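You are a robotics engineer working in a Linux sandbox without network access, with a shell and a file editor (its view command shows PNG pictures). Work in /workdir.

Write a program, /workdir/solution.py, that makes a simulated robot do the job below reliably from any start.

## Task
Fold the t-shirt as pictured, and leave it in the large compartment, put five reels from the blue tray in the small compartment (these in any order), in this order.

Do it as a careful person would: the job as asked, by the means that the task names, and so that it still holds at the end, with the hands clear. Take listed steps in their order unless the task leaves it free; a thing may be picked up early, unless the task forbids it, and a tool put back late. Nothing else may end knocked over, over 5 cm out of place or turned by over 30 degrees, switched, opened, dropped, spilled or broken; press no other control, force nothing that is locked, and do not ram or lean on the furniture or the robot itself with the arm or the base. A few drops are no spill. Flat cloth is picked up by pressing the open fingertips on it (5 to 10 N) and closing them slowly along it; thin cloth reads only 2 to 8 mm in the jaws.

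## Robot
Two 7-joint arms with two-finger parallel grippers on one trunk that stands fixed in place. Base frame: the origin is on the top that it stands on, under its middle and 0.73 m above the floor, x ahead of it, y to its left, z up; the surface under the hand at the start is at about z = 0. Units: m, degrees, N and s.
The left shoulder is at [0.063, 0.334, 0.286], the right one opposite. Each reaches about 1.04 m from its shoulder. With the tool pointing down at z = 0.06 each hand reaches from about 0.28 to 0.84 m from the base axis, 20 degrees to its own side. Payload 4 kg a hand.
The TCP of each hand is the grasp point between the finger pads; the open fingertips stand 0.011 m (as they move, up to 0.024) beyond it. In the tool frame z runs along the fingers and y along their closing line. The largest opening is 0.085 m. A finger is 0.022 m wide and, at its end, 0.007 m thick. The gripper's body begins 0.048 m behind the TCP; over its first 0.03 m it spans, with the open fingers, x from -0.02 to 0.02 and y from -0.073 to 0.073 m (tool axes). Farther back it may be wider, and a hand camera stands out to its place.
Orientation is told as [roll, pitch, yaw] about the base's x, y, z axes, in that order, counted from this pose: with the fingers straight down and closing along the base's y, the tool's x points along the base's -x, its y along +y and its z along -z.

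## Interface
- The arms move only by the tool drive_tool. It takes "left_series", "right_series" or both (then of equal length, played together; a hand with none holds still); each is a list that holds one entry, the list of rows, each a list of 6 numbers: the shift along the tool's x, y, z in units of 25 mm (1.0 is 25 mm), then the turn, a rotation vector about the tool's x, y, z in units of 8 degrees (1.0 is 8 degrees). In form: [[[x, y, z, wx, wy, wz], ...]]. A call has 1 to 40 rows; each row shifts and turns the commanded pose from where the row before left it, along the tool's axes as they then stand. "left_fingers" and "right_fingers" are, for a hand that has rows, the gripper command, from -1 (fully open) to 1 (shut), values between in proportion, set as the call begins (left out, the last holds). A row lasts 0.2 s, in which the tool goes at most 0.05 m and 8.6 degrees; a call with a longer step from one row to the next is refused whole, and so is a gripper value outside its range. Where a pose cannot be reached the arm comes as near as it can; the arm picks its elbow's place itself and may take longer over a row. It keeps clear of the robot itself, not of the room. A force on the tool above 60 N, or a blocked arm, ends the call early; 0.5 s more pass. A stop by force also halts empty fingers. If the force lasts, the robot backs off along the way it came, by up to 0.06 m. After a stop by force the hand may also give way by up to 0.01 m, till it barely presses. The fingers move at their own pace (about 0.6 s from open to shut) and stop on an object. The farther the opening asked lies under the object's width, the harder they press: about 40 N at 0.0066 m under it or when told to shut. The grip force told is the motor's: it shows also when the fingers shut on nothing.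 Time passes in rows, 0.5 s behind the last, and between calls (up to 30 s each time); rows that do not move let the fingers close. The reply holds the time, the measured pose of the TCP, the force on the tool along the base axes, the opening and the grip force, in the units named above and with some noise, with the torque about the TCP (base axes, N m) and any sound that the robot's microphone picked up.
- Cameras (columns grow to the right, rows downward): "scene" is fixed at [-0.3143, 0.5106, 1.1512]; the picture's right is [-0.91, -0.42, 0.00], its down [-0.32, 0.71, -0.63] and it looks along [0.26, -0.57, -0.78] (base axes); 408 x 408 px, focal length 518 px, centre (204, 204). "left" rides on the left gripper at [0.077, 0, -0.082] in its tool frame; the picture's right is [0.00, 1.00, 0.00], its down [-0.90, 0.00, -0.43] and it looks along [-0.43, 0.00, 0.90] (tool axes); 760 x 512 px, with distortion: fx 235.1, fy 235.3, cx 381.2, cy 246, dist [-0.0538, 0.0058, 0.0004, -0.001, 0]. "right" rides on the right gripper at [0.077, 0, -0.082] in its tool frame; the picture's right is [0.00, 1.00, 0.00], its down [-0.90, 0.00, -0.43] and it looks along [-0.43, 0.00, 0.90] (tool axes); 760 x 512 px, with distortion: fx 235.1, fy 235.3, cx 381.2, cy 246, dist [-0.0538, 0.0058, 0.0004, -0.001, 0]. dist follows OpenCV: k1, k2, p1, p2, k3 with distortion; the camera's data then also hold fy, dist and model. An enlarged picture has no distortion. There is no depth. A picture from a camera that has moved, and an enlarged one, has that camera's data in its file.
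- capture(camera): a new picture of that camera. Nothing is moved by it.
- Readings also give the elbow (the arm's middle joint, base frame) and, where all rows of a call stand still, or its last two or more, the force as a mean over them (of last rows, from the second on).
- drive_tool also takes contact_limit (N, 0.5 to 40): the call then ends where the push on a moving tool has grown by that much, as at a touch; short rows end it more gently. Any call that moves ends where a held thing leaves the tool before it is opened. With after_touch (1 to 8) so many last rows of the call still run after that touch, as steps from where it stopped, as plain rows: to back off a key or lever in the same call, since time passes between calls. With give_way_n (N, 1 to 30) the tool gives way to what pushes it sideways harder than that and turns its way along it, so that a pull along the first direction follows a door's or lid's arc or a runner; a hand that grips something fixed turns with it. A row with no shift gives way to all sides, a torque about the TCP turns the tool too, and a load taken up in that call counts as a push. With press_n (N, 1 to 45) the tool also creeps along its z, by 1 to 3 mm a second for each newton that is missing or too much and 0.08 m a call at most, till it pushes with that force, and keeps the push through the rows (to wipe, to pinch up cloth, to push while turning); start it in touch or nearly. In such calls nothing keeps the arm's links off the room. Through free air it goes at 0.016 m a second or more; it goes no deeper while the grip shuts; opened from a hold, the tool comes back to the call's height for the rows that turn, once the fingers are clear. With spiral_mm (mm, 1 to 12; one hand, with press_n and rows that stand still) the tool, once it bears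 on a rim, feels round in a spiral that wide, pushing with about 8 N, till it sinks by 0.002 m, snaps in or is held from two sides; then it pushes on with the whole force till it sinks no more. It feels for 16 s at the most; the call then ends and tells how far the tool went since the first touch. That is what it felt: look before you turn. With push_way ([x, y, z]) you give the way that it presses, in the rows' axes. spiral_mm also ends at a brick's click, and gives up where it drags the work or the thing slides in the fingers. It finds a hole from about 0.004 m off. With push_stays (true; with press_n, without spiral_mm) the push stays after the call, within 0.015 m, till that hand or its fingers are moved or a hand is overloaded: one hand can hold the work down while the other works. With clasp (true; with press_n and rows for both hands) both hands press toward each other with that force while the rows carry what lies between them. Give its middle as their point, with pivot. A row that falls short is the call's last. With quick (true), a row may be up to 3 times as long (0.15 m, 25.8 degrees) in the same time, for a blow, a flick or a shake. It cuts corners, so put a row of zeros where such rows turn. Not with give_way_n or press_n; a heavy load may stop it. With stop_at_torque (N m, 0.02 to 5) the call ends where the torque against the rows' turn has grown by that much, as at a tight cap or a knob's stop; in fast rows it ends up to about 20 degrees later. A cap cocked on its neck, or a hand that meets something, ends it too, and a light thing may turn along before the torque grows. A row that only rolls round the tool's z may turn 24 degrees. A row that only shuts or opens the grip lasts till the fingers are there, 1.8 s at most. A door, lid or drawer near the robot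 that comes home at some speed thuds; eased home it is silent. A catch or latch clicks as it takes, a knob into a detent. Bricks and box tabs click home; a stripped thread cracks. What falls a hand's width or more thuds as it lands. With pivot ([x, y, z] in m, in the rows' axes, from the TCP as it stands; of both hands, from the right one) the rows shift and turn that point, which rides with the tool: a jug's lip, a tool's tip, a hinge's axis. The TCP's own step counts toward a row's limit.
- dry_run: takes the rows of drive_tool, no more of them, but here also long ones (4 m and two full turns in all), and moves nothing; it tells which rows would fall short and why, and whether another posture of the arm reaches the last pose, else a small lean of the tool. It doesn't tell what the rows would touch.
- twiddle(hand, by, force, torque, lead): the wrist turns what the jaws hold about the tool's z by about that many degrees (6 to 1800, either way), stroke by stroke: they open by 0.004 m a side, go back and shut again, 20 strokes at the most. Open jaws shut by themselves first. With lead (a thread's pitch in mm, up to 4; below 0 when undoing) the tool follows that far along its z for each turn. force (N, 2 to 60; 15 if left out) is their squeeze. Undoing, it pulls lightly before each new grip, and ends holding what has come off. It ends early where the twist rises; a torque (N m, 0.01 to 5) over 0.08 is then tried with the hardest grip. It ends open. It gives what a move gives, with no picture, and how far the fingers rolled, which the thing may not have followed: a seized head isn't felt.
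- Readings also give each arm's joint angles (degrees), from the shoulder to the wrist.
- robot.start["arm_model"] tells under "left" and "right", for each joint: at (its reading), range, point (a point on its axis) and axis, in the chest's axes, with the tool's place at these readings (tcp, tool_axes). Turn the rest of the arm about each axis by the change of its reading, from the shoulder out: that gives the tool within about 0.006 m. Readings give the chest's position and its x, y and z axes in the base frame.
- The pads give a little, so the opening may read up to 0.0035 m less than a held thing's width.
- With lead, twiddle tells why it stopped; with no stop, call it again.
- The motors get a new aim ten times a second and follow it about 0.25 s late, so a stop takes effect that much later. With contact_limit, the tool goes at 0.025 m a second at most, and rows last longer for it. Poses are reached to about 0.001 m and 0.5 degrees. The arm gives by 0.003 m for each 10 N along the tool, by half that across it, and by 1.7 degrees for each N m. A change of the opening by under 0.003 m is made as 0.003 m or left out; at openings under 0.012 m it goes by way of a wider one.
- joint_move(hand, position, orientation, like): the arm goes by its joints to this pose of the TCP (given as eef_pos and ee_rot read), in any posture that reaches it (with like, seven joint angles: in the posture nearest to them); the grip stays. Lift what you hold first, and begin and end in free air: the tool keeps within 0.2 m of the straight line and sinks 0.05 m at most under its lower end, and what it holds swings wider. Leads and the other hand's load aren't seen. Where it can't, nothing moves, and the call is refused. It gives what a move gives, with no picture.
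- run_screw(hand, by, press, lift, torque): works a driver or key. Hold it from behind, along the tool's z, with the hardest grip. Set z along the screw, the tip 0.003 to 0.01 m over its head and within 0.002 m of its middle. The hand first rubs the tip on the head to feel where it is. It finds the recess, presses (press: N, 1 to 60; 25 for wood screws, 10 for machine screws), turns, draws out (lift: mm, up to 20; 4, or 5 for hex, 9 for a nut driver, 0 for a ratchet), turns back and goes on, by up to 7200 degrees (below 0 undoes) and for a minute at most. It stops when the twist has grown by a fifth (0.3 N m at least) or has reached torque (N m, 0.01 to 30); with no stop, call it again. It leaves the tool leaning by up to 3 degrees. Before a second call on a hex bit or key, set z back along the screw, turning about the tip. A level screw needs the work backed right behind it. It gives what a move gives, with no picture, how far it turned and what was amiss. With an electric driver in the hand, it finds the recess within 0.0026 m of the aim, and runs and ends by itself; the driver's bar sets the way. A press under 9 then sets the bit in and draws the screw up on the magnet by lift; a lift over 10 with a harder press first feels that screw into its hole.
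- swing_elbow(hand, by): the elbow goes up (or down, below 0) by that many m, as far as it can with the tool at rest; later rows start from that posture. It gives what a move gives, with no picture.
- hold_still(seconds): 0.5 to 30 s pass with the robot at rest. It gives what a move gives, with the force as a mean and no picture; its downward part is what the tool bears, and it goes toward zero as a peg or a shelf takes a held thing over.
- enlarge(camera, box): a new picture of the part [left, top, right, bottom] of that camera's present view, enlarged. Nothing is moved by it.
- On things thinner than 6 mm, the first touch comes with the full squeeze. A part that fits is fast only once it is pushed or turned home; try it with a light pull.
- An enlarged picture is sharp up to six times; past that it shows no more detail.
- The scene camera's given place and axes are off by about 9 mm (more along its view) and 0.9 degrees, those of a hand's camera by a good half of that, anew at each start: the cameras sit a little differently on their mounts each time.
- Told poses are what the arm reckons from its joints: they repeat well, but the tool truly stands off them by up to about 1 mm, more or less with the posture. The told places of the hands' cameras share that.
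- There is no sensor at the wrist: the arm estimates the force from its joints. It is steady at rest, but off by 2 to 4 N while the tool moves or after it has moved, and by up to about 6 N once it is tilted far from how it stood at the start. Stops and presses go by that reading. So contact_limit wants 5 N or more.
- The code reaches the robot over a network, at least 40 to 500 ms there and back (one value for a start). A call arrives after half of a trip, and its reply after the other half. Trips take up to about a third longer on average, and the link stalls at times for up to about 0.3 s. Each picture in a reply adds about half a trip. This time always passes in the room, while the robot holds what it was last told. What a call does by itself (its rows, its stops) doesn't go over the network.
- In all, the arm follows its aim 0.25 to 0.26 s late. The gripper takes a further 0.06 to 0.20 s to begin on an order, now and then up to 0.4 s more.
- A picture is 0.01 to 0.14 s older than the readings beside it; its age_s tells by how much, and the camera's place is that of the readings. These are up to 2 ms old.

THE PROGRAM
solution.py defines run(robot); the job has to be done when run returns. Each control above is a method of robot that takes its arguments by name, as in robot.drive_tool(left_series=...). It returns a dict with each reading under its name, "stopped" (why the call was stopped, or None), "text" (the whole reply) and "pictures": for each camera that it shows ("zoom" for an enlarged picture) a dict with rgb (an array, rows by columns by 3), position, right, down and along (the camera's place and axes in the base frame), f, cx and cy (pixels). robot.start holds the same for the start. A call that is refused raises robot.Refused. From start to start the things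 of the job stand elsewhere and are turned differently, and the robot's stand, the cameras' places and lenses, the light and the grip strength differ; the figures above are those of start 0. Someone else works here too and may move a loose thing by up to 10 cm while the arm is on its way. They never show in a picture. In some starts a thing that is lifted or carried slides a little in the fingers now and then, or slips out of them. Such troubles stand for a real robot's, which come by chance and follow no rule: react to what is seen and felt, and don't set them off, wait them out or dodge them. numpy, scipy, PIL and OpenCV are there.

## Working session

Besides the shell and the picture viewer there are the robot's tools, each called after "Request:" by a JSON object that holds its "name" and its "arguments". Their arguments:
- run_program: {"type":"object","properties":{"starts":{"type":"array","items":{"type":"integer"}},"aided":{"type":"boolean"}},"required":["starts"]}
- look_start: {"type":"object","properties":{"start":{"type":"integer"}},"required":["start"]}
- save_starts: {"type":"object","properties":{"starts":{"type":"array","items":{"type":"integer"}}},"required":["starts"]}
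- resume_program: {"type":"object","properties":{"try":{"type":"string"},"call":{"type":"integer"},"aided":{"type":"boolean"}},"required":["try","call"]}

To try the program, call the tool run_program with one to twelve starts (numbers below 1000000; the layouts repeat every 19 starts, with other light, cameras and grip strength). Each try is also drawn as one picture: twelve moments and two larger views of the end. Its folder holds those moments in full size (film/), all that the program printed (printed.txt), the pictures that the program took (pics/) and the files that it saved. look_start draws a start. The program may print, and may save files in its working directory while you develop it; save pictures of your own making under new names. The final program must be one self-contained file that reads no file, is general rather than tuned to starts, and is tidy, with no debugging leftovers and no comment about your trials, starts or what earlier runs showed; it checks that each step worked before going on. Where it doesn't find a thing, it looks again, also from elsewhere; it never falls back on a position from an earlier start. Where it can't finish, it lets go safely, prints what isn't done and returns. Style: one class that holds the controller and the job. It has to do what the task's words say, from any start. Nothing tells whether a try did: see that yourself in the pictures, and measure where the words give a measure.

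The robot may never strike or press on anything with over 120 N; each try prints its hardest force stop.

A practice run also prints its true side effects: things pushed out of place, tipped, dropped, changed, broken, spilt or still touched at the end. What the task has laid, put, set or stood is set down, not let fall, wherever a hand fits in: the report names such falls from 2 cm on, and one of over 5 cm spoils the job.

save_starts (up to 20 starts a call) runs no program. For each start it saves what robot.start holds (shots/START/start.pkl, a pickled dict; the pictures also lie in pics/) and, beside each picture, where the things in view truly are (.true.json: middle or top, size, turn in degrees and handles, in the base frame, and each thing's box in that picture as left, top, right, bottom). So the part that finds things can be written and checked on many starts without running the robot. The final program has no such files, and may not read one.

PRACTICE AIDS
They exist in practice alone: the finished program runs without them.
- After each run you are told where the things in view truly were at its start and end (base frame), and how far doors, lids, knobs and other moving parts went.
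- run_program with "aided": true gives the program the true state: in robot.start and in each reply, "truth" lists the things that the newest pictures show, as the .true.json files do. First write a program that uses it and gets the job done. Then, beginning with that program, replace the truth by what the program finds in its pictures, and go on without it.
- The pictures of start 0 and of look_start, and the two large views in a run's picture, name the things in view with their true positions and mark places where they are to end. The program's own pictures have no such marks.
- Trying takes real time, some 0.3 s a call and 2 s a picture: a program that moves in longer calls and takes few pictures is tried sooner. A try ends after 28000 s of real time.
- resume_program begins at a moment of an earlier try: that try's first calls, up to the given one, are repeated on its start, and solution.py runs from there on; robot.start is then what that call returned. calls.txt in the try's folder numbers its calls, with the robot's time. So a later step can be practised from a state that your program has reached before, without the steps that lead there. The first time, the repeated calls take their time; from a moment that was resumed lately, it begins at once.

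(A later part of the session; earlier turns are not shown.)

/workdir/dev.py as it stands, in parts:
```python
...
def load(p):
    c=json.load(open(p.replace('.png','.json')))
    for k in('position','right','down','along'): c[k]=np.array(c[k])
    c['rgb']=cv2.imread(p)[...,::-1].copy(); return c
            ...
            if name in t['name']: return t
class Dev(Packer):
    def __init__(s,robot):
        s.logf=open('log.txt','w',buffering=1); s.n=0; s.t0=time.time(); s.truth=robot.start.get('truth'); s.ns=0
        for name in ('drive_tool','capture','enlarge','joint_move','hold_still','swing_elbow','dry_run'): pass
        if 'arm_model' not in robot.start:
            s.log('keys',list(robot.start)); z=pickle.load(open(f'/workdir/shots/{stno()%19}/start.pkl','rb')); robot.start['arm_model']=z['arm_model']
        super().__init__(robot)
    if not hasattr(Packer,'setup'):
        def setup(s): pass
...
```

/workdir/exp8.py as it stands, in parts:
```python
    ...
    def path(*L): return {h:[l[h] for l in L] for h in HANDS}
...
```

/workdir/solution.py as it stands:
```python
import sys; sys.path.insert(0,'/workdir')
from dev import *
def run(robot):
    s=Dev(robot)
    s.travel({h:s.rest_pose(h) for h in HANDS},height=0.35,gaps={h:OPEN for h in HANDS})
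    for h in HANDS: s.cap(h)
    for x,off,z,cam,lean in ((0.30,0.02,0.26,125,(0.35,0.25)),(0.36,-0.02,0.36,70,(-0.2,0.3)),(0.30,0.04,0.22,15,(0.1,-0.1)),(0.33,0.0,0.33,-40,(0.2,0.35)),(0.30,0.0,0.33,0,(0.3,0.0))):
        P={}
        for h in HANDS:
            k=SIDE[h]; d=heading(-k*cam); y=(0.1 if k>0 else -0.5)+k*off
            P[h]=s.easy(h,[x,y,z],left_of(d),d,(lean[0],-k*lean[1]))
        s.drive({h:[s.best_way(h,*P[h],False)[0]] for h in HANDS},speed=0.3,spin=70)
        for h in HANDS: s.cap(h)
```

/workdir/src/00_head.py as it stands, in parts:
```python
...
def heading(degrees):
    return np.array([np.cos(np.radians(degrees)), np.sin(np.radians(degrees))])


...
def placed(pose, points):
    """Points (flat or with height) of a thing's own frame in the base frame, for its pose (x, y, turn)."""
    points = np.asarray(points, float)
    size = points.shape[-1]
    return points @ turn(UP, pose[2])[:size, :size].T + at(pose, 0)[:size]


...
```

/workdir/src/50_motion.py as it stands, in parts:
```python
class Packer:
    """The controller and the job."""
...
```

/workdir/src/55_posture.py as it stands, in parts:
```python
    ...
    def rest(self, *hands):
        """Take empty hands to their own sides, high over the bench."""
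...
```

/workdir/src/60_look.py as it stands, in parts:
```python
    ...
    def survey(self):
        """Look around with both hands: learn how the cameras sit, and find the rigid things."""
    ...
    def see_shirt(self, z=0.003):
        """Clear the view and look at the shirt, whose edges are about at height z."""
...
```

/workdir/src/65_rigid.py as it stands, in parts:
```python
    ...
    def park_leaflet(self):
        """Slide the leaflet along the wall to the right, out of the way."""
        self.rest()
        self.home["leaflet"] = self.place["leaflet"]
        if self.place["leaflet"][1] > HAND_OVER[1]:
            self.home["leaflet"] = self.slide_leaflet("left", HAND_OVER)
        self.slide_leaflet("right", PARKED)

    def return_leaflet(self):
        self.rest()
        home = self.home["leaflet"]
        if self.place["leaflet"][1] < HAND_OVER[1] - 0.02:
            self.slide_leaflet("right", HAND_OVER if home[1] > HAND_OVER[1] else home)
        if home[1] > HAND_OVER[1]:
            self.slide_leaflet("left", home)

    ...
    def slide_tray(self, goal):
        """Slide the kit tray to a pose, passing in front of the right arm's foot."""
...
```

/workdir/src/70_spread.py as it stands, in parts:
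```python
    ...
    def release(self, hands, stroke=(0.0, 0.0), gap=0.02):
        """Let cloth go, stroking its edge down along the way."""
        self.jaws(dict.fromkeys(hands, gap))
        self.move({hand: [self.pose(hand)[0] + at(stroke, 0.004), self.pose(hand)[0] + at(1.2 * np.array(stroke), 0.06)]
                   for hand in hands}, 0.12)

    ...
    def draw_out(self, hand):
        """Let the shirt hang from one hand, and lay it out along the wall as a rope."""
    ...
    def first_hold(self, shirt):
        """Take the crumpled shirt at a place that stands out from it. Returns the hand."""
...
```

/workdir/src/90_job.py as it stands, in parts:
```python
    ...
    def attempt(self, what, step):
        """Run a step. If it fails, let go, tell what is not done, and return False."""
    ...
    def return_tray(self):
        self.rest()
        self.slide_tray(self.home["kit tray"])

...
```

```bash
cd /workdir && cat src/75_fold.py src/80_reels.py src/90_job.py
```

```text
    # ------------------------------------------------------------ folding

    def arc(self, hand, end, z, rise):
        """Poses that swing the fingertips over to a place, as a flap swings about its fold."""
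        start, rot = self.tips(hand)[:2], self.pose(hand)[1]
        radius = np.linalg.norm(end - start) / 2
        return [with_tips_at(start + (end - start) * (1 - np.cos(np.pi * t)) / 2,
                             0.004 + rise * radius * np.sin(np.pi * t) + (z - 0.004) * t, rot)
                for t in np.linspace(0, 1, 9)[1:]]

    def fold_side(self, pose, side, other_edge):
        """Fold one side in, then its sleeve. other_edge tells how far out the other side ends.

        The side is taken at the hem and at the armhole; this draws a tucked cuff out from under.
        The sleeve then lies on the flap with its tip over the bench, and is turned in by that tip.
        """
        near, far = HANDS[::-1] if side > 0 else HANDS
        ahead, inward = heading(pose[2]), -side * heading(pose[2] + 90)
        extra = float(np.clip(PACKET[1] / 2 - other_edge, -0.01, 0.01)) if side > 0 else 0.0

        def spot(x, out):
            return placed(pose, (x, side * out))
        self.rest()
        self.pinch({near: self.fingers_at(near, spot(0.018, 0.152), 0.0, ahead, (-0.28 * (side < 0), 0), True),
                    far: self.fingers_at(far, spot(0.325, 0.152), 0.0, ahead, level=True)}, 0.028)
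        arcs = {near: self.arc(near, spot(0.018, 0.038 + 2 * extra), 0.014, 0.85),
                far: self.arc(far, spot(0.325, 0.052 + 2 * extra), 0.016, 0.85)}
        self.move(arcs, 0.12)
        self.check_hold(HANDS)
        self.release([far], 0.008 * inward)
        self.move({far: [self.fingers_at(far, spot(0.29, 0.06), 0.19, ahead)]}, gaps={far: 0.06})
        shirt = shirt_in(self.picture(far), 0.006)
        if shirt is None:
            raise Failed("the sleeve is out of sight")
        tip = tip_near(shirt, spot(0.315, 0.14), -inward, 0.05)
        edge = np.mean(extent(shirt, pose, [(x, 0.0) for x in (0.215, 0.225, 0.235)], (0, -side)))
        crease = (HEM_HALF + PACKET[1] / 2 if side < 0 else PACKET[1]) - edge
        point = tip + 0.008 * inward - 0.006 * ahead
        self.pinch({far: self.fingers_at(far, point, 0.0, ahead, level=True)}, 0.028)
        self.move({far: self.arc(far, spot(own(pose, point)[0], crease - 0.136), 0.018 + 0.005 * (side > 0), 0.7)}, 0.12)
        self.check_hold(HANDS)
        self.release(HANDS, 0.018 * inward)

    def fold_sides(self, pose):
        """Fold both sides and sleeves in. Returns the measures of the strip."""
        self.fold_side(pose, -1, HEM_HALF)
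        shirt = self.see_shirt()
        pose, share = settle(shirt, [(0.0, -0.07)] + LEFT_HALF[:2], pose)
        folded = extent(shirt, pose, [(x, 0.0) for x in np.linspace(0.03, 0.39, 7)], (0, -1))
        if share < 0.8 or np.abs(folded - PACKET[1] / 2).max() > 0.02:
            raise Failed("the first side did not fold straight")
        self.fold_side(pose, 1, np.mean(folded[:4]))
        strip = oblong(self.see_shirt(0.008), pose, LENGTH - 0.01)
        if np.abs(strip.widths - PACKET[1]).max() > 0.02 or abs(strip.far.max() - LENGTH) > 0.02:
            raise Failed("the sides did not fold straight")
        return strip

    @staticmethod
    def abreast(pose, x, z, leans, tilt=0.0):
        """Both hands side by side over the folded shirt, closing along it, their cameras outside.

        leans tell how far each wrist leans to the left, tilt how far the fingers point ahead.
        """
        ahead, left = at(heading(pose[2]), 0), at(heading(pose[2] + 90), 0)
        poses = {}
        for (hand, s), lean in zip(SIDE.items(), leans):
            rot = turn(left, -tilt) @ tool(turn(ahead, -lean) @ -UP, ahead)
            poses[hand] = with_tips_at(placed(pose, (x, s * 0.067)), z, flip_if(rot, s * rot[:, 0] @ left < 0))
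        return poses

    def fold_hem(self, strip):
        """Fold the hem up to the collar. Returns the measures of the packet."""
        pose, leans = strip.pose, (20, 20)
        self.rest()
        self.pinch(self.abreast(pose, 0.007, 0.0, leans), 0.034)
        self.carry([self.abreast(pose, x, z, leans) for x, z in
                    ((0.015, 0.04), (0.055, 0.15), (0.115, 0.19), (0.17, 0.19))])
        shirt = shirt_in(self.picture("right"), 0.006)
        if shirt is None:
            raise Failed("the collar is out of sight")
        across = np.linspace(0.04, 0.064, 7)
        neck = 0.3 + np.mean([extent(shirt, pose, np.c_[0 * across + 0.3, s * across], (1, 0)).max() for s in (1, -1)])
        left, right = (np.median(extent(shirt, pose, [(neck - d, 0.0) for d in (0.04, 0.06, 0.08)], (0, s)))
                       for s in (1, -1))
        if not LENGTH - 0.09 < neck < LENGTH + 0.01 or abs(left - right) > 0.04:
            raise Failed("the strip has moved away")
        end = np.r_[placed(pose, (neck - 0.034, (left - right) / 2)), pose[2]]
        self.carry([self.abreast(end, x, z, leans) for x, z in ((-0.11, 0.163), (-0.05, 0.11), (0.0, 0.022))], 0.18)
        self.release(HANDS, 0.02 * heading(pose[2]))
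        return self.measure_packet(np.r_[placed(end, (0.03 - PACKET[0], 0.0)), pose[2]])

    def measure_packet(self, guess, z=0.014):
        shirt = self.see_shirt(z)
        packet = oblong(shirt, np.r_[shirt.middle - heading(guess[2]) * PACKET[0] / 2, guess[2]], PACKET[0])
        packet.shirt = shirt
        return packet

    @staticmethod
    def flaws(packet, slack=0.0):
        """What keeps a folded shirt from being the leaflet's neat rectangle."""
        points = own(packet.pose, packet.shirt.border)
        size = np.array([np.median(packet.far), np.median(packet.widths)])
        outside = np.abs(points - (size[0] / 2, 0.0)) - size / 2
        found = []
        if np.abs(size - PACKET).max() > 0.017 + slack or np.abs(np.ptp(points, axis=0) - PACKET).max() > 0.017 + slack:
            found.append("it is not true to size")
        if outside[:, 1].max() > 0.01 + slack or outside[:, 0].max() > 0.015 + slack:
            found.append("something sticks out")
        return found

    def turn_into_tray(self, packet):
        """Lift the packet by its fold, and lay it the other way up in the large compartment."""
        right_edge = own((0, 0, 0), packet.shirt.border)[:, 1].min()
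        self.rest()
        self.slide_tray(np.array([0.305, right_edge - 0.012 - TRAY[1], 0.0]))
        pose, leans = self.measure_packet(packet.pose).pose, (11, -11)
        self.rest()
        self.travel(self.abreast(pose, 0.015, 0.05, leans, 15), dict.fromkeys(HANDS, 0.045), 0.12)
        self.move(together([self.abreast(pose, 0.017, 0.007, leans, 15)]), 0.05)
        self.drive(together([self.abreast(pose, 0.024, 0.005, leans, 15)]), 0.02, gaps=dict.fromkeys(HANDS, 0))
        self.check_hold(HANDS)
        self.carry([self.abreast(pose, x, z, leans, tilt) for x, z, tilt in
                    ((0.04, 0.08, 10), (0.08, 0.17, 0), (0.1, 0.245, 0))])
        tray = self.place["kit tray"]
        large = np.r_[placed(tray, (LARGE, 0.0)), tray[2]]
        self.carry([self.abreast(large, -0.12, 0.245, leans)], 0.15, rest=3)
        self.carry([self.abreast(large, x, z, leans, tilt) for x, z, tilt in
                    ((-0.12, 0.195, 0), (-0.062, 0.163, 0), (0.015, 0.094, -4), (0.068, 0.02, -7))], 0.15)
        self.release(HANDS, 0.02 * heading(tray[2]), 0.025)

    def pack_shirt(self):
        """Spread, fold and stow the shirt, beginning anew while the result is not neat.

        Returns what is still amiss with it.
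        """
        while True:
            pose = self.spread()
            last = self.state["time"] > PATIENCE - 400
            try:
                packet = self.fold_hem(self.fold_sides(pose))
                if self.flaws(packet, 0.02 if last else 0.004):
                    raise Failed("the packet is not neat: " + ", ".join(self.flaws(packet)))
                self.turn_into_tray(packet)
                self.rest()
                self.slide_tray(np.array([0.37, MIDDLE - 0.005, 0.0]))
                flaws = self.inspect()
                if not flaws or last:
                    return flaws
                raise Failed("the shirt in the tray is not neat: " + ", ".join(flaws))
            except Failed as trouble:
                self.recover(trouble)
                self.clear_middle()

    def inspect(self):
        """Look at the shirt in the large compartment. Returns what is amiss."""
        tray = self.place["kit tray"]
        packet = self.measure_packet(tray, 0.018)
        flaws = self.flaws(packet)
        if print_share(packet.shirt, packet.pose, 0.05, 0.2) < 0.6:
            flaws.append("its print is not on top")
        if np.any(np.abs(own(tray, packet.shirt.border) - (LARGE, 0.0)) > (0.137, 0.116)):
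            flaws.append("it lies over the compartment's wall")
        return flaws

    def clear_middle(self):
        """Make room to spread the shirt again: take it out of the kit tray, and put that back."""
        if self.place["kit tray"][1] < -0.5:
            return
        shirt = self.see_shirt()
        if np.any(np.all(np.abs(own(self.place["kit tray"], shirt.border)) < np.add(TRAY[:2], 0.02), axis=1)):
            for _ in range(4):
                try:
                    hand = self.first_hold(shirt)
                    self.draw_out(hand)
                    self.release([hand], gap=0.04)
                    break
                except Failed as trouble:
                    self.recover(trouble)
                    shirt = self.see_shirt()
        self.rest()
        self.slide_tray(self.home["kit tray"])

    # ------------------------------------------------------------ the reels

    def in_small(self, xy):
        x, y = own(self.place["kit tray"], xy)
        return abs(x - SMALL) < 0.03 and abs(y) < 0.105

    def find_reel(self):
        """Look for a reel that is not in the small compartment yet, from one place after another."""
        for x, y, z, lean in ((0.23, 0.1, 0.22, -0.3), (0.42, 0.12, 0.25, 0.0), (0.42, MIDDLE, 0.25, 0.0),
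                              (0.25, MIDDLE, 0.25, -0.3)):
            self.travel({"left": self.easy("left", [x, y, z], (0, 1), (-1, 0), (lean, 0))}, {"left": OPEN}, 0.15)
            loose = [reel for reel in reels_in(self.picture("left"), (0.0, 0.63, -0.45, 0.39)) if not self.in_small(reel)]
            if loose:
                return loose
        return []

    def slot_pose(self, grip, reel, slot):
        """The pose that holds a reel, gripped like this, at a place along the small compartment."""
        tray = self.place["kit tray"]
        spin = turn(UP, tray[2] - 90 - bearing(np.cross(grip[1][:, 1], -UP) * -1.0))
        return at(placed(tray, (SMALL, slot)), 0) + spin @ (grip[0] - at(reel, 0)), spin @ grip[1]

    def reel_grip(self, reel, slots):
        """The easiest grip for a reel, and the one of these slots that suits it."""
        options = []
        for angle in range(0, 360, 10):
            rot = self.easy("left", at(reel, 0.035), heading(angle + 90), heading(angle), level=True)[1]
            lean = abs(rot[2, 0])
            position = at(reel, 0.02) - (TIPS - 0.002 - (0.011 - 0.008 * lean) / -rot[2, 2]) * rot[:, 2]
            wrist = position - WRIST * rot[:, 2]
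            if abs((angle - bearing(wrist[:2] - self.base("left")) + 180) % 360 - 180) > 155:
                continue
            parts = position + np.array([[0.077, 0, -0.082], [0, 0.06, -0.06], [0, -0.06, -0.06]]) @ rot.T
            room = min(np.linalg.norm(parts[:, :2] - post, axis=1).min() for post in ((0, 0), self.base("left")))
            for slot in slots:
                there = self.slot_pose((position, rot), reel, slot)
                strain = self.strain("left", position, rot[:, 2]) + self.strain("left", there[0], there[1][:, 2])
                cost = (2 * lean + 0.7 * max(-rot[2, 0], 0) + 50 * strain + 30 * max(0.1 - room, 0)
                        + 50 * max(-wall_room(position, rot), 0) + 0.002 * abs((angle + 270) % 360 - 180) - 0.2 * slot)
                options.append((cost, (position, rot), slot))
        return min(options, key=lambda option: option[0])[1:]

    def pick_reel(self, reel, slots):
        """Take up the reel that was seen here. Returns its place, the grip and its slot, or None."""
        for _ in range(3):
            grip, slot = self.reel_grip(reel, slots)
            self.travel({"left": raised(grip, 0.085)}, {"left": 0.056}, 0.13)
            area = (reel[0] - 0.14, reel[0] + 0.14, reel[1] - 0.14, reel[1] + 0.14)
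            seen = [r for r in reels_in(self.picture("left"), area) if not self.in_small(r)]
            if not seen:
                return None
            before, reel = reel, min(seen, key=lambda r: np.linalg.norm(r - reel))
            if np.linalg.norm(reel - before) < 0.012:
                break
        else:
            return None
        grip = (grip[0] + at(reel - before, 0), grip[1])
        self.move({"left": [raised(grip, 0.03)]}, 0.15)
        if not self.drive({"left": [grip]}, contact_limit=8):
            self.jaws({"left": 0})
        if self.holds("left") and abs(self.gap("left") - REEL) < 0.005:
            return reel, (self.pose("left")[0], grip[1]), slot
        self.jaws({"left": 0.056})
        self.move({"left": [raised(grip, 0.085)]})
        return None

    def place_reel(self, reel, grip, slot):
        """Carry the reel low over the bench, and set it down in its slot."""
        self.move({"left": [raised(grip, 0.05)]}, 0.15)
        for _ in range(3):
            there = self.slot_pose(grip, reel, slot)
            halfway = at((0.27, 0.03), grip[0][2] + 0.05)
            turned = self.best_way("left", halfway, there[1], False)[0]
            self.move({"left": [turned, raised(there, 0.06)]}, 0.2, 40)
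            if self.confirm(KIT_TRAY, "left") or self.spot(KIT_TRAY, [self.picture("left")]):
                break
            self.move({"left": [raised(there, 0.2)]})
            if not self.spot(KIT_TRAY, [self.picture("left")]):
                self.travel({"right": self.easy("right", [0.3, -0.42, 0.33], (0, 1), (1, 0), (0.3, 0.2))}, height=0.33)
                self.spot(KIT_TRAY, [self.picture("right")])
                self.rest("right")
        else:
            raise Failed("the kit tray was not found")
        there = self.slot_pose(grip, reel, slot)
        self.move({"left": [raised(there, 0.06), raised(there, 0.025)]}, 0.1)
        if self.drive({"left": [raised(there, 0.0005)]}, contact_limit=8) and self.pose("left")[0][2] > there[0][2] + 0.012:
            raise Failed("the reel does not go down into the compartment")
        self.jaws({"left": REEL + 0.011})
        self.move({"left": [raised(there, 0.07)]}, 0.12)

    def stowed_reels(self):
        """Look into the small compartment. Returns how far along it each reel stands."""
        tray = self.place["kit tray"]
        x, y = placed(tray, (SMALL, 0.0))
        self.travel({"left": self.easy("left", [x + 0.05, y, 0.2], (0, 1), (-1, 0), (-0.2, 0))}, {"left": OPEN}, 0.15)
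        cam = self.picture("left")
        pose = refine(KIT_TRAY, [cam], tray)
        if pose is None:
            self.look_for(KIT_TRAY, tray[1])
        else:
            self.place["kit tray"] = pose
        return [own(self.place["kit tray"], reel)[1] for reel in reels_in(cam, (x - 0.15, x + 0.15, y - 0.25, y + 0.25))
                if self.in_small(reel)]

    def pack_reels(self):
        """Move the reels into the small compartment. Returns how many stand there."""
        self.rest()
        stowed, loose = [], []
        for _ in range(16):
            slots = [y for y in np.linspace(-0.085, 0.085, 5) if all(abs(y - other) > REEL + 0.002 for other in stowed)]
            loose = loose or self.find_reel()
            if not slots or not loose:
                break
            loose.sort(key=lambda reel: np.linalg.norm(reel - self.base("left")))
            try:
                picked = self.pick_reel(loose.pop(0), slots)
                if picked:
                    self.place_reel(*picked)
                    stowed.append(picked[2])
                else:
                    loose = []
            except Failed as trouble:
                print(f"Trying again: {trouble}")
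                self.let_go()
                loose = []
            if not loose:
                stowed = self.stowed_reels()
                if len(stowed) == 5:
                    break
        return len(stowed)

    # ------------------------------------------------------------ the job

    def let_go(self):
        """Set down what the hands hold where they are, and lift them off."""
        for hand in HANDS:
            if self.holds(hand):
                position = self.pose(hand)[0]
                if position[2] > 0.12:
                    self.drive({hand: [at(position, 0.12)]}, 0.1)
                self.drive({hand: [at(position, TIPS + 0.004)]}, contact_limit=8)
        self.jaws({hand: min(self.gap(hand) + 0.02, OPEN) for hand in HANDS})
        self.drive({hand: [raised(self.pose(hand), 0.08)] for hand in HANDS}, 0.1)

    def attempt(self, what, step):
        """Run a step. If it fails, let go, tell what is not done, and return False."""
        try:
            step()
            return True
        except Failed as trouble:
            print(f"Not done: {what} ({trouble}).")
            try:
                self.let_go()
            except Failed:
                print("The hands could not be lifted off.")
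            return False

    def stow_shirt(self):
        flaws = self.pack_shirt()
        if flaws:
            print("Not done: the shirt is in the tray, but " + ", and ".join(flaws) + ".")

    def stow_reels(self):
        count = self.pack_reels()
        if count < 5:
            raise Failed(f"only {count} of them are there")

    def return_tray(self):
        self.rest()
        self.slide_tray(self.home["kit tray"])

    def work(self):
        if not (self.attempt("finding the things", self.survey)
                and self.attempt("moving the leaflet aside", self.park_leaflet)
                and self.attempt("folding the shirt into the large compartment", self.stow_shirt)
                and self.attempt("putting five reels into the small compartment", self.stow_reels)):
            print("The job is not finished.")
        if "kit tray" in self.home:
            self.attempt("putting the kit tray back", self.return_tray)
        if "leaflet" in self.home:
            self.attempt("putting the leaflet back", self.return_leaflet)
        self.attempt("taking the hands away", self.rest)


def run(robot):
    Packer(robot).work()
```

View /workdir/start0/pics/000_scene.png

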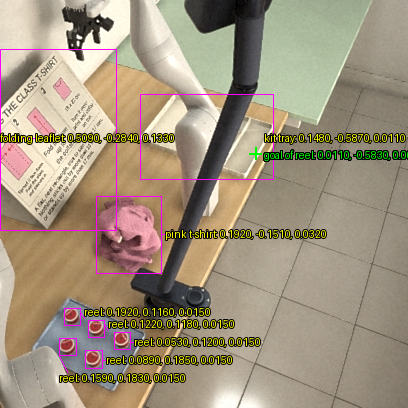

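```bash
cd /workdir && cat t_shirt.py && cat mont.py && ls runs | tail -20 && ls runs/017* | head -30 && head -5 runs/017*/calls.txt && python3 - <<'E'
import json
for t in json.load(open('/workdir/shots/0/pics/000_scene.true.json'))['things']: print(json.dumps(t)[:900])
E
```

```text
from dev import *
def getcam(f,ref=None):
    c=load(f); c['free']=free_of_gripper(c); r=load(ref or f); r['free']=free_of_gripper(r); c['wood']=wood_colour(r); c['tint']=chroma(c['rgb'],0.7)-c['wood']; return c
def draw(sh,fits=(),pts=()):
    im=sh.view.rgb.copy(); px=lambda p:tuple(((sh.view.corner-p)[::-1]*1000).round().astype(int).tolist())
    for p in sh.border: cv2.circle(im,px(p),0,(0,255,0),-1)
    for (corners,pose),col in zip(fits,((0,0,255),(255,255,0),(0,255,255))):
        P=placed(pose,corners)
        for a,b in zip(P,P[1:]): cv2.line(im,px(a),px(b),col,1)
    for p in pts: cv2.circle(im,px(p),4,(255,0,0),1)
    return im[:560,220:920]
if __name__=='__main__':
    ims=[]
    for r,k in(('007_start0',0),('007_start1',0),('007_start8',0),('008_start0',0),('008_start0',1),('008_start16',0),('008_start18',0),('008_start2',0)):
        Z=sorted(glob.glob(f'runs/{r}/pics/*zoom.png')) or sorted(glob.glob(f'runs/{r}/pics/*left.png'))[-1:]
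        c=getcam(Z[k]); t=time.time(); sh=shirt_in(c); h=match(sh,HEM); s=[match(sh,SHOULDERS[k]) for k in(1,-1)]; w=settle(sh,WHOLE,h[0]); b=int(s[1][1]>s[0][1])
        print(r,'hem',h[0].round(3),round(h[1],2),'whole',round(w[1],2),'sh',[round(x[1],2) for x in s],'print',len(sh.printed),f'{time.time()-t:.1f}')
        ims.append(draw(sh,[(WHOLE,h[0]),(SHOULDERS[(1,-1)[b]],s[b][0])]))
    save('w/m.png',np.vstack([np.hstack(ims[i:i+3]) for i in (0,3)]))
import sys,cv2,numpy as np,glob
def mont(files,out,cols=2,h=512):
    ims=[]
    for f in files:
        im=cv2.imread(f) if isinstance(f,str) else f
        im=cv2.resize(im,(int(im.shape[1]*h/im.shape[0]),h),interpolation=cv2.INTER_AREA if im.shape[0]>h else cv2.INTER_CUBIC)
        if isinstance(f,str): cv2.putText(im,f.split('/')[-1][:-4],(3,14),0,0.5,(0,255,255),1)
        ims.append(im)
    rows=[np.hstack(ims[i:i+cols]) for i in range(0,len(ims),cols)]
    W=max(r.shape[1] for r in rows)
    cv2.imwrite(out,np.vstack([np.pad(r,((0,0),(0,W-r.shape[1]),(0,0))) for r in rows]))
if __name__=='__main__':
    mont(sys.argv[3:],'/workdir/w/m.png',int(sys.argv[1]),int(sys.argv[2]))
009_start0
010_start0
011_start0
012_start0
013_start0
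014_start0
015_start0
016_start0
017_start0
017_start1
017_start10
017_start12
017_start15
017_start17
017_start18
017_start3
017_start4
017_start7
017_start8
017_start9
runs/017_start0:
calls.txt
film
film.png
log.txt
pics
printed.txt
solution.py

runs/017_start1:
calls.txt
film
film.png
log.txt
pics
printed.txt
solution.py

runs/017_start10:
calls.txt
film
film.png
log.txt
pics
printed.txt
solution.py

runs/017_start12:
calls.txt
film
==> runs/017_start0/calls.txt <==
1 2.9 s drive_tool
2 3.0 s capture
3 3.1 s capture
4 5.9 s drive_tool
5 6.0 s capture

==> runs/017_start1/calls.txt <==
1 2.3 s drive_tool
2 2.4 s capture
3 2.7 s capture
4 4.8 s drive_tool
5 5.0 s capture

==> runs/017_start10/calls.txt <==
1 2.6 s drive_tool
2 2.6 s capture
3 2.8 s capture
4 4.6 s drive_tool
5 4.7 s capture

==> runs/017_start12/calls.txt <==
1 1.8 s drive_tool
2 2.0 s capture
3 2.6 s capture
4 4.7 s drive_tool
5 4.9 s capture

==> runs/017_start15/calls.txt <==
1 2.6 s drive_tool
2 2.9 s capture
3 3.4 s capture
4 5.5 s drive_tool
5 5.8 s capture

==> runs/017_start17/calls.txt <==
1 2.2 s drive_tool
2 2.6 s capture
3 3.1 s capture
4 5.2 s drive_tool
5 5.6 s capture

==> runs/017_start18/calls.txt <==
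1 2.1 s drive_tool
2 2.3 s capture
3 2.6 s capture
4 4.5 s drive_tool
5 4.7 s capture

==> runs/017_start3/calls.txt <==
1 1.8 s drive_tool
2 2.0 s capture
3 2.3 s capture
4 4.3 s drive_tool
5 4.5 s capture

==> runs/017_start4/calls.txt <==
1 2.5 s drive_tool
2 2.7 s capture
3 3.0 s capture
4 5.9 s drive_tool
5 6.1 s capture

==> runs/017_start7/calls.txt <==
1 2.7 s drive_tool
2 2.9 s capture
3 3.1 s capture
4 5.0 s drive_tool
5 5.1 s capture

==> runs/017_start8/calls.txt <==
1 2.0 s drive_tool
2 2.4 s capture
3 3.0 s capture
4 5.5 s drive_tool
5 5.8 s capture

==> runs/017_start9/calls.txt <==
1 2.4 s drive_tool
2 2.4 s capture
3 2.6 s capture
4 4.4 s drive_tool
5 4.5 s capture
{"name": "pink t-shirt", "centre": [0.192, -0.151, 0.032], "corners": [[0.091, -0.1, 0.004], [0.24, -0.268, 0.008], [0.29, -0.195, 0.002], [0.121, -0.051, 0.004]], "top_z": 0.111, "own_corners": [[0.113, -0.155, 0.001], [0.185, -0.146, 0.001], [0.241, -0.249, 0.001], [0.137, -0.074, 0.001]], "lies_open": 0.21, "neck": [0.276, -0.173, 0.005], "box": [96, 196, 161, 273]}
{"name": "reel", "centre": [0.089, 0.185, 0.015], "size": [0.033, 0.033, 0.022], "yaw": 173.0, "tilt": 0, "foot_top_z": [0.004, 0.026], "box": [85, 350, 102, 368]}
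{"name": "small compartment", "top": [0.011, -0.583, 0.004], "size": [0.226, 0.072], "yaw": -92.0}
{"name": "reel", "centre": [0.053, 0.12, 0.015], "size": [0.033, 0.033, 0.022], "yaw": 148.0, "tilt": 0, "foot_top_z": [0.004, 0.026], "box": [114, 332, 130, 349]}
{"name": "reel", "centre": [0.159, 0.183, 0.015], "size": [0.033, 0.033, 0.022], "yaw": -137.0, "tilt": 0, "foot_top_z": [0.004, 0.026], "box": [59, 338, 76, 355]}
{"name": "reel", "centre": [0.192, 0.116, 0.015], "size": [0.033, 0.033, 0.022], "yaw": -112.0, "tilt": 0, "foot_top_z": [0.004, 0.026], "box": [64, 308, 80, 325]}
{"name": "reel", "centre": [0.122, 0.118, 0.015], "size": [0.033, 0.033, 0.022], "yaw": -162.0, "tilt": 0, "foot_top_z": [0.004, 0.026], "box": [88, 320, 104, 337]}
{"name": "folding leaflet", "centre": [0.509, -0.284, 0.133], "size": [0.42, 0.193, 0.265], "yaw": -86.0, "tilt": 0, "foot_top_z": [0.0, 0.265], "box": [0, 49, 116, 230]}
{"name": "kit tray", "centre": [0.148, -0.587, 0.011], "size": [0.235, 0.355, 0.022], "yaw": -92.0, "tilt": 0, "foot_top_z": [0.0, 0.022], "box": [140, 94, 273, 179]}
```

```bash
cd /workdir && cp dev.py old/dev1.py && python3 - <<'E'
s=open('dev.py').read()
head=s[:s.index('class Dev')]
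tail='''
import traceback, functools
def short(a):
    if isinstance(a,np.ndarray):
        if a.ndim==1 and len(a)<=12: return '['+','.join(f'{v:.3f}' for v in a)+']'
        return f'<{a.shape}>'
    if isinstance(a,(float,np.floating)): return f'{a:.3f}'
    if isinstance(a,(list,tuple)): return '('+','.join(map(short,a[:6]))+')'
    if isinstance(a,dict): return '{'+','.join(f'{k}:{short(v)}' for k,v in list(a.items())[:2])+'}'
    if isinstance(a,SimpleNamespace):
        if hasattr(a,'name'): return a.name
        if hasattr(a,'widths'): return f'pose{short(a.pose)} w{mm(a.widths)} near{mm(a.near)} far{mm(a.far)}'
        return 'shirt'
    if callable(a): return 'f'
    return str(a)[:80]
def mm(a): return str((np.array(a)*1000).round().astype(int).tolist()).replace(', ',',')
D=None
def px(sh,p): return tuple(((sh.view.corner-np.asarray(p)[:2])[::-1]*1000).round().astype(int).tolist())
def resave(sh):
    if hasattr(sh,'file'): cv2.imwrite(sh.file,sh.im[:600,170:970,::-1],[cv2.IMWRITE_JPEG_QUALITY,88])
_shirt_in,_match,_settle,_tip_near,_refine,_search,_reels_in=shirt_in,match,settle,tip_near,refine,search,reels_in
def shirt_in(cam,*a):
    sh=_shirt_in(cam,*a)
    if D is not None:
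        if sh is None: D.log('   no shirt')
        else:
            sh.im=sh.view.rgb.copy()
            for p in sh.border[::2]: sh.im[px(sh,p)[1]%sh.im.shape[0],px(sh,p)[0]%sh.im.shape[1]]=(0,255,0)
            sh.file=f's{D.n:03d}.jpg'; resave(sh)
            D.log(f'   shirt {sh.file} mid{mm(sh.middle)} area {sh.mask.sum()/1e6:.3f} print {(sh.pale&sh.mask).sum()/1e6/PRINT_AREA:.2f}')
    return sh
def overlay(sh,corners,pose,col):
    if hasattr(sh,'im'):
        P=placed(pose,corners)
        for a,b in zip(P,P[1:]): cv2.line(sh.im,px(sh,a),px(sh,b),col,1)
        resave(sh)
def match(sh,corners):
    global D
    d,D=D,None
    try: r=_match(sh,corners)
    finally: D=d
    if D is not None:
        D.log(f'   match {len(corners)} {short(r[0])} {r[1]:.2f}')
        if r[1]>0.6: overlay(sh,corners,r[0],(0,0,255) if len(corners)==4 else (255,255,0))
    return r
def settle(sh,corners,pose):
    r=_settle(sh,corners,pose)
    if D is not None: D.log(f'   settle {len(corners)} {short(r[0])} {r[1]:.2f}'); overlay(sh,corners,r[0],(0,255,255))
    return r
def tip_near(sh,guess,*a):
    r=_tip_near(sh,guess,*a)
    if D is not None:
        D.log(f'   tip guess{mm(guess)} -> {mm(r)}')
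        if hasattr(sh,'im'): cv2.circle(sh.im,px(sh,r),4,(255,0,0),1); resave(sh)
    return r
def refine(thing,cams,pose):
    r=_refine(thing,cams,pose)
    if D is not None: D.log(f'   refine {thing.name} {short(pose)} -> {short(r)}', D.true(thing.name))
    return r
def search(thing,cams):
    r=_search(thing,cams)
    if D is not None: D.log(f'   search {thing.name} {short(r)}')
    return r
def reels_in(cam,area):
    r=_reels_in(cam,area)
    if D is not None: D.log(f'   reels {mm(r)}', 'true '+mm([t['centre'][:2] for t in D.truth or [] if t['name']=='reel']) if D.truth else '')
    return r
KEEP=('models','chest','shut','mounts','wood','place','home','reels')
def states(run):
    out={}
    with open(f'/workdir/runs/{run}/states.pkl','rb') as f:
        while True:
            try: n,z=pickle.load(f)
            except EOFError: return out
            out[n]=z
class Dev(Packer):
    def __init__(s,robot,resume=None):
        global D
        D=s; s.logf=open('log.txt','w',buffering=1); s.n=0; s.truth=robot.start.get('truth'); s.depth=0; s.sf=open('states.pkl','wb'); s.last=''
        if resume:
            z=states(resume[0])[resume[1]]; robot.start['arm_model']=z['models']; robot.start.setdefault('chest position',z['chest'])
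        super().__init__(robot)
        if resume: s.__dict__.update(z); s.n=resume[1]
    def log(s,*a): print(*a,file=s.logf)
    def true(s,name):
        for t in s.truth or []:
            if name in t['name']:
                a=(t['yaw']+180)%180-90; c=np.array(t['centre'][:2])
                if name=='leaflet': c=c-0.0965*heading(a)
                return f'true {short(np.r_[c,a])}'
        return ''
    def dump(s): pickle.dump((s.n,{k:v for k,v in s.__dict__.items() if k not in('robot','state','logf','sf','truth','n','depth','last')}),s.sf); s.sf.flush()
    def call(s,name,**k):
        s.dump()
        r=super().call(name,**k); s.n+=1
        hs=[h for h in HANDS if h+'_series' in k or k.get('hand')==h]
        for h in hs:
            s.log(f"#{s.n} {r['time']:.0f}s {h[0]}{'J' if name=='joint_move' else ''} {mm(r[h+'_eef_pos'])} {[int(round(a)) for a in r[h+'_ee_rot']]} F{[int(round(f)) for f in r[h+'_wrist_force']]} g{r[h+'_finger_gap']*1000:.1f} q{[int(a) for a in r[h+'_joint angles']]}".replace(', ',','), ('STOP '+r['stopped'][:70]) if r['stopped'] else '')
        if not hs: s.log(f"#{s.n} {r['time']:.0f}s {name} {k.get('camera','')}")
        ex=[l for l in r['text'].split('\\n') if not l.startswith(('left','right','time','chest','stopped')) and 'so far' not in l and 'pics/' not in l and l.strip()]
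        if ex: s.log('   !!',str(ex)[:200])
        if r.get('truth'):
            s.truth=r['truth']
            for t in s.truth:
                if 'shirt' in t['name']:
                    l=f"   S top {mm(t['top_z'])} own {mm(t['own_corners'])} neck {mm(t['neck'])} open {t['lies_open']}"
                    if l!=s.last: s.log(l)
                    s.last=l
        return r
    def go(s,f):
        try: f()
        except Exception: s.log(traceback.format_exc()); print(traceback.format_exc()[-600:])
        s.dump()
def traced(name):
    f=getattr(Packer,name)
    def g(s,*a,**k):
        s.log(f"{'>'*(s.depth+1)} {name} @{s.n} {s.state['time']:.0f}s "+' '.join(map(short,a))); s.depth+=1
        try:
            r=f(s,*a,**k)
            if r is not None: s.log(f"{'<'*s.depth} {name} {short(r)}")
            return r
        except Failed as e:
            s.log(f"{'<'*s.depth} {name} FAILED @{s.n} {e}"); raise
        finally: s.depth-=1
    setattr(Dev,name,g)
import inspect as _i
QUIET='pose gap tips holds base forward shortfall best_way call drive move finger_command jaws strain easy fingers_at travel rest_pose raise_elbow rest raw_picture corrected picture spot confirm overview tray_grip check_hold carry facing straight_up tip_grip arc in_small slot_pose reel_grip attempt work see_shirt approach __init__ release'.split()
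for _n,_f in list(Packer.__dict__.items()):
    if _i.isfunction(_f) and _n not in QUIET and not _n.startswith('_'): traced(_n)
'''
open('dev.py','w').write(head+tail)
E
python3 -c "import dev; print('ok')"
cat > show.sh <<'E'
#!/bin/bash
# compact log of a run: show.sh RUNDIR-pattern [all]
for R in $(ls -d /workdir/runs/$1); do echo "=== $R"; if [ -n "$2" ]; then sed 's/ q\[[^]]*\]//' $R/log.txt | cut -c1-200; else grep -vE '^#[0-9]+ [0-9]+s [^S]*$' $R/log.txt | sed 's/ q\[[^]]*\]//' | cut -c1-200; fi; tail -5 $R/printed.txt; done
E
```

```text
ok
```

```bash
cd /workdir && sed -i 's/bearing(np.cross(grip\[1\]\[:, 1\], -UP) \* -1.0))/bearing(np.cross(grip[1][:, 1], -UP)))/' src/80_reels.py && grep -n "spin = " src/80_reels.py && cat > exp11.py <<'E'
import sys; sys.path.insert(0,'/workdir')
from dev import *
def run(robot):
    s=Dev(robot)
    def f():
        s.survey(); s.park_leaflet()
        sh=s.see_shirt(); h=s.first_hold(sh); s.draw_out(h); s.release([h],gap=0.04); s.see_shirt(); s.rest()
        s.slide_tray(np.array([0.305,-0.37,0.0])); s.rest(); s.slide_tray(np.array([0.37,MIDDLE-0.005,0.0]))
        s.attempt('reels',s.stow_reels); s.return_tray(); s.return_leaflet(); s.rest()
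    s.go(f)
E
cp exp11.py solution.py
```

```text
20:        spin = turn(UP, tray[2] - 90 - bearing(np.cross(grip[1][:, 1], -UP)))
```

Request:
{"name": "run_program", "arguments": {"starts": [0,3,6,9], "aided": true}}

```text
start 0: the program ran to its end; ended at 3 s after 2 calls; force stops 0; side effects: none; picture: runs/018_start0/film.png
truly, at the start (base frame, m): pink t-shirt middle [0.192, -0.151, 0.032], its own corners (two of the hem, then the upper outer ends) [[0.113, -0.155, 0.001], [0.185, -0.146, 0.001], [0.241, -0.249, 0.001], [0.137, -0.074, 0.001]], the middle of its top edge [0.276, -0.173, 0.005], 21% lying open; reel middle [0.089, 0.185, 0.015], turned 173.0 degrees; small compartment top [0.011, -0.583, 0.004], turned -92.0 degrees; reel middle [0.053, 0.12, 0.015], turned 148.0 degrees; reel middle [0.159, 0.183, 0.015], turned -137.0 degrees; reel middle [0.192, 0.116, 0.015], turned -112.0 degrees; reel middle [0.122, 0.118, 0.015], turned -162.0 degrees; folding leaflet middle [0.509, -0.284, 0.133], turned -86.0 degrees; kit tray middle [0.148, -0.587, 0.011], turned -92.0 degrees
truly, at the end (base frame, m): large compartment top [0.187, -0.588, 0.004], turned -92.0 degrees; pink t-shirt middle [0.192, -0.151, 0.032], its own corners (two of the hem, then the upper outer ends) [[0.113, -0.155, 0.001], [0.185, -0.146, 0.001], [0.241, -0.249, 0.001], [0.137, -0.074, 0.001]], the middle of its top edge [0.276, -0.173, 0.005], 21% lying open; reel middle [0.089, 0.185, 0.015], turned 173.0 degrees; small compartment top [0.011, -0.583, 0.004], turned -92.0 degrees; reel middle [0.053, 0.12, 0.015], turned 148.0 degrees; reel middle [0.159, 0.183, 0.015], turned -137.0 degrees; reel middle [0.192, 0.116, 0.015],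 turned -112.0 degrees; reel middle [0.122, 0.118, 0.015], turned -162.0 degrees; kit tray middle [0.148, -0.587, 0.011], turned -92.0 degrees; folding leaflet middle [0.509, -0.284, 0.133], turned -86.0 degrees; blue tray middle [0.123, 0.151, 0.005], turned -92.0 degrees
Traceback (most recent call last):
  File "/workdir/dev.py", line 141, in go
    try: f()
         ~^^
  File "solution.py", line 6, in f
    s.survey(); s.park_leaflet()
    ~~~~~~~~^^
  File "/workdir/dev.py", line 149, in g
    r=f(s,*a,**k)
  File "built", line 761, in survey
  File "built", line 742, in raw_picture
  File "/workdir/dev.py", line 129, in call
    if not hs: s.log(f"#{s.n} {r['time']:.0f}s {name} {k.get('camera','')}")
                               ~^^^^^^^^
KeyError: 'time'

start 3: the program ran to its end; ended at 3 s after 2 calls; force stops 0; side effects: none; picture: runs/018_start3/film.png
truly, at the start (base frame, m): large compartment top [0.233, -0.529, 0.004], turned -82.0 degrees; pink t-shirt middle [0.186, -0.169, 0.032], its own corners (two of the hem, then the upper outer ends) [[0.265, -0.164, 0.001], [0.193, -0.174, 0.001], [0.137, -0.071, 0.001], [0.241, -0.246, 0.001]], the middle of its top edge [0.102, -0.147, 0.005], 20% lying open; reel middle [0.061, 0.152, 0.015], turned 136.0 degrees; reel middle [0.11, 0.208, 0.015], turned 161.0 degrees; reel middle [0.177, 0.191, 0.015], turned -149.0 degrees; reel middle [0.195, 0.119, 0.015], turned -124.0 degrees; reel middle [0.128, 0.135, 0.015], turned -174.0 degrees; folding leaflet middle [0.525, -0.19, 0.133], turned -88.0 degrees; kit tray middle [0.194, -0.535, 0.011], turned -82.0 degrees; blue tray middle [0.136, 0.167, 0.005], turned -104.0 degrees
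truly, at the end (base frame, m): large compartment top [0.233, -0.529, 0.004], turned -82.0 degrees; pink t-shirt middle [0.186, -0.169, 0.032], its own corners (two of the hem, then the upper outer ends) [[0.265, -0.164, 0.001], [0.193, -0.174, 0.001], [0.137, -0.071, 0.001], [0.241, -0.246, 0.001]], the middle of its top edge [0.102, -0.147, 0.005], 20% lying open; reel middle [0.061, 0.152, 0.015], turned 136.0 degrees; small compartment top [0.058, -0.555, 0.004], turned -82.0 degrees; reel middle [0.11, 0.208, 0.015], turned 161.0 degrees; reel middle [0.177, 0.191, 0.015], turned -149.0 degrees; reel middle [0.195, 0.119, 0.015], turned -124.0 degrees; reel middle [0.128, 0.135, 0.015], turned -174.0 degrees; kit tray middle [0.194, -0.535, 0.011], turned -82.0 degrees; blue tray middle [0.136, 0.167, 0.005], turned -104.0 degrees
Traceback (most recent call last):
  File "/workdir/dev.py", line 141, in go
    try: f()
         ~^^
  File "solution.py", line 6, in f
    s.survey(); s.park_leaflet()
    ~~~~~~~~^^
  File "/workdir/dev.py", line 149, in g
    r=f(s,*a,**k)
  File "built", line 761, in survey
  File "built", line 742, in raw_picture
  File "/workdir/dev.py", line 129, in call
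    if not hs: s.log(f"#{s.n} {r['time']:.0f}s {name} {k.get('camera','')}")
                               ~^^^^^^^^
KeyError: 'time'

start 6: the program ran to its end; ended at 2 s after 2 calls; force stops 0; side effects: none; picture: runs/018_start6/film.png
truly, at the start (base frame, m): large compartment top [0.223, -0.587, 0.004], turned -96.0 degrees; pink t-shirt middle [0.192, -0.151, 0.032], its own corners (two of the hem, then the upper outer ends) [[0.113, -0.155, 0.001], [0.185, -0.146, 0.001], [0.241, -0.249, 0.001], [0.137, -0.074, 0.001]], the middle of its top edge [0.276, -0.173, 0.005], 21% lying open; reel middle [0.179, 0.182, 0.015], turned 145.0 degrees; small compartment top [0.048, -0.569, 0.004], turned -96.0 degrees; reel middle [0.176, 0.108, 0.015], turned 170.0 degrees; reel middle [0.239, 0.148, 0.015], turned -165.0 degrees; reel middle [0.116, 0.142, 0.015], turned 120.0 degrees; reel middle [0.236, 0.074, 0.015], turned -140.0 degrees; folding leaflet middle [0.518, -0.328, 0.133], turned -99.0 degrees; blue tray middle [0.192, 0.137, 0.005], turned -120.0 degrees; kit tray middle [0.185, -0.583, 0.011], turned -96.0 degrees
truly, at the end (base frame, m): large compartment top [0.223, -0.587, 0.004], turned -96.0 degrees; pink t-shirt middle [0.192, -0.151, 0.032], its own corners (two of the hem, then the upper outer ends) [[0.113, -0.155, 0.001], [0.185, -0.146, 0.001], [0.241, -0.249, 0.001], [0.137, -0.074, 0.001]], the middle of its top edge [0.276, -0.173, 0.005], 21% lying open; reel middle [0.179, 0.182, 0.015], turned 145.0 degrees; small compartment top [0.048, -0.569, 0.004], turned -96.0 degrees; reel middle [0.176, 0.108, 0.015], turned 170.0 degrees; reel middle [0.239, 0.148, 0.015], turned -165.0 degrees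; reel middle [0.116, 0.142, 0.015], turned 120.0 degrees; reel middle [0.236, 0.074, 0.015], turned -140.0 degrees; blue tray middle [0.192, 0.137, 0.005], turned -120.0 degrees; folding leaflet middle [0.518, -0.328, 0.133], turned -99.0 degrees; kit tray middle [0.185, -0.583, 0.011], turned -96.0 degrees
Traceback (most recent call last):
  File "/workdir/dev.py", line 141, in go
    try: f()
         ~^^
  File "solution.py", line 6, in f
    s.survey(); s.park_leaflet()
    ~~~~~~~~^^
  File "/workdir/dev.py", line 149, in g
    r=f(s,*a,**k)
  File "built", line 761, in survey
  File "built", line 742, in raw_picture
  File "/workdir/dev.py", line 129, in call
    if not hs: s.log(f"#{s.n} {r['time']:.0f}s {name} {k.get('camera','')}")
                               ~^^^^^^^^
KeyError: 'time'

start 9: the program ran to its end; ended at 2 s after 2 calls; force stops 0; side effects: none; picture: runs/018_start9/film.png
truly, at the start (base frame, m): large compartment top [0.22, -0.566, 0.004], turned -77.0 degrees; pink t-shirt middle [0.186, -0.169, 0.032], its own corners (two of the hem, then the upper outer ends) [[0.265, -0.164, 0.001], [0.193, -0.174, 0.001], [0.137, -0.071, 0.001], [0.241, -0.246, 0.001]], the middle of its top edge [0.102, -0.147, 0.005], 20% lying open; reel middle [0.2, 0.21, 0.015], turned 167.0 degrees; reel middle [0.293, 0.13, 0.015], turned -118.0 degrees; reel middle [0.225, 0.14, 0.015], turned -168.0 degrees; reel middle [0.156, 0.15, 0.015], turned 142.0 degrees; reel middle [0.268, 0.2, 0.015], turned -143.0 degrees; folding leaflet middle [0.521, -0.196, 0.133], turned -97.0 degrees; blue tray middle [0.229, 0.173, 0.005], turned -98.0 degrees
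truly, at the end (base frame, m): large compartment top [0.22, -0.566, 0.004], turned -77.0 degrees; pink t-shirt middle [0.186, -0.169, 0.032], its own corners (two of the hem, then the upper outer ends) [[0.265, -0.164, 0.001], [0.193, -0.174, 0.001], [0.137, -0.071, 0.001], [0.241, -0.246, 0.001]], the middle of its top edge [0.102, -0.147, 0.005], 20% lying open; reel middle [0.2, 0.21, 0.015], turned 167.0 degrees; reel middle [0.293, 0.13, 0.015], turned -118.0 degrees; reel middle [0.225, 0.14, 0.015], turned -168.0 degrees; reel middle [0.156, 0.15, 0.015], turned 142.0 degrees; reel middle [0.268, 0.2, 0.015], turned -143.0 degrees; blue tray middle [0.229, 0.173, 0.005], turned -98.0 degrees; kit tray middle [0.182, -0.575, 0.011], turned -77.0 degrees; folding leaflet middle [0.521, -0.196, 0.133], turned -97.0 degrees
Traceback (most recent call last):
  File "/workdir/dev.py", line 141, in go
    try: f()
         ~^^
  File "solution.py", line 6, in f
    s.survey(); s.park_leaflet()
    ~~~~~~~~^^
  File "/workdir/dev.py", line 149, in g
    r=f(s,*a,**k)
  File "built", line 761, in survey
  File "built", line 742, in raw_picture
  File "/workdir/dev.py", line 129, in call
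    if not hs: s.log(f"#{s.n} {r['time']:.0f}s {name} {k.get('camera','')}")
                               ~^^^^^^^^
KeyError: 'time'
```

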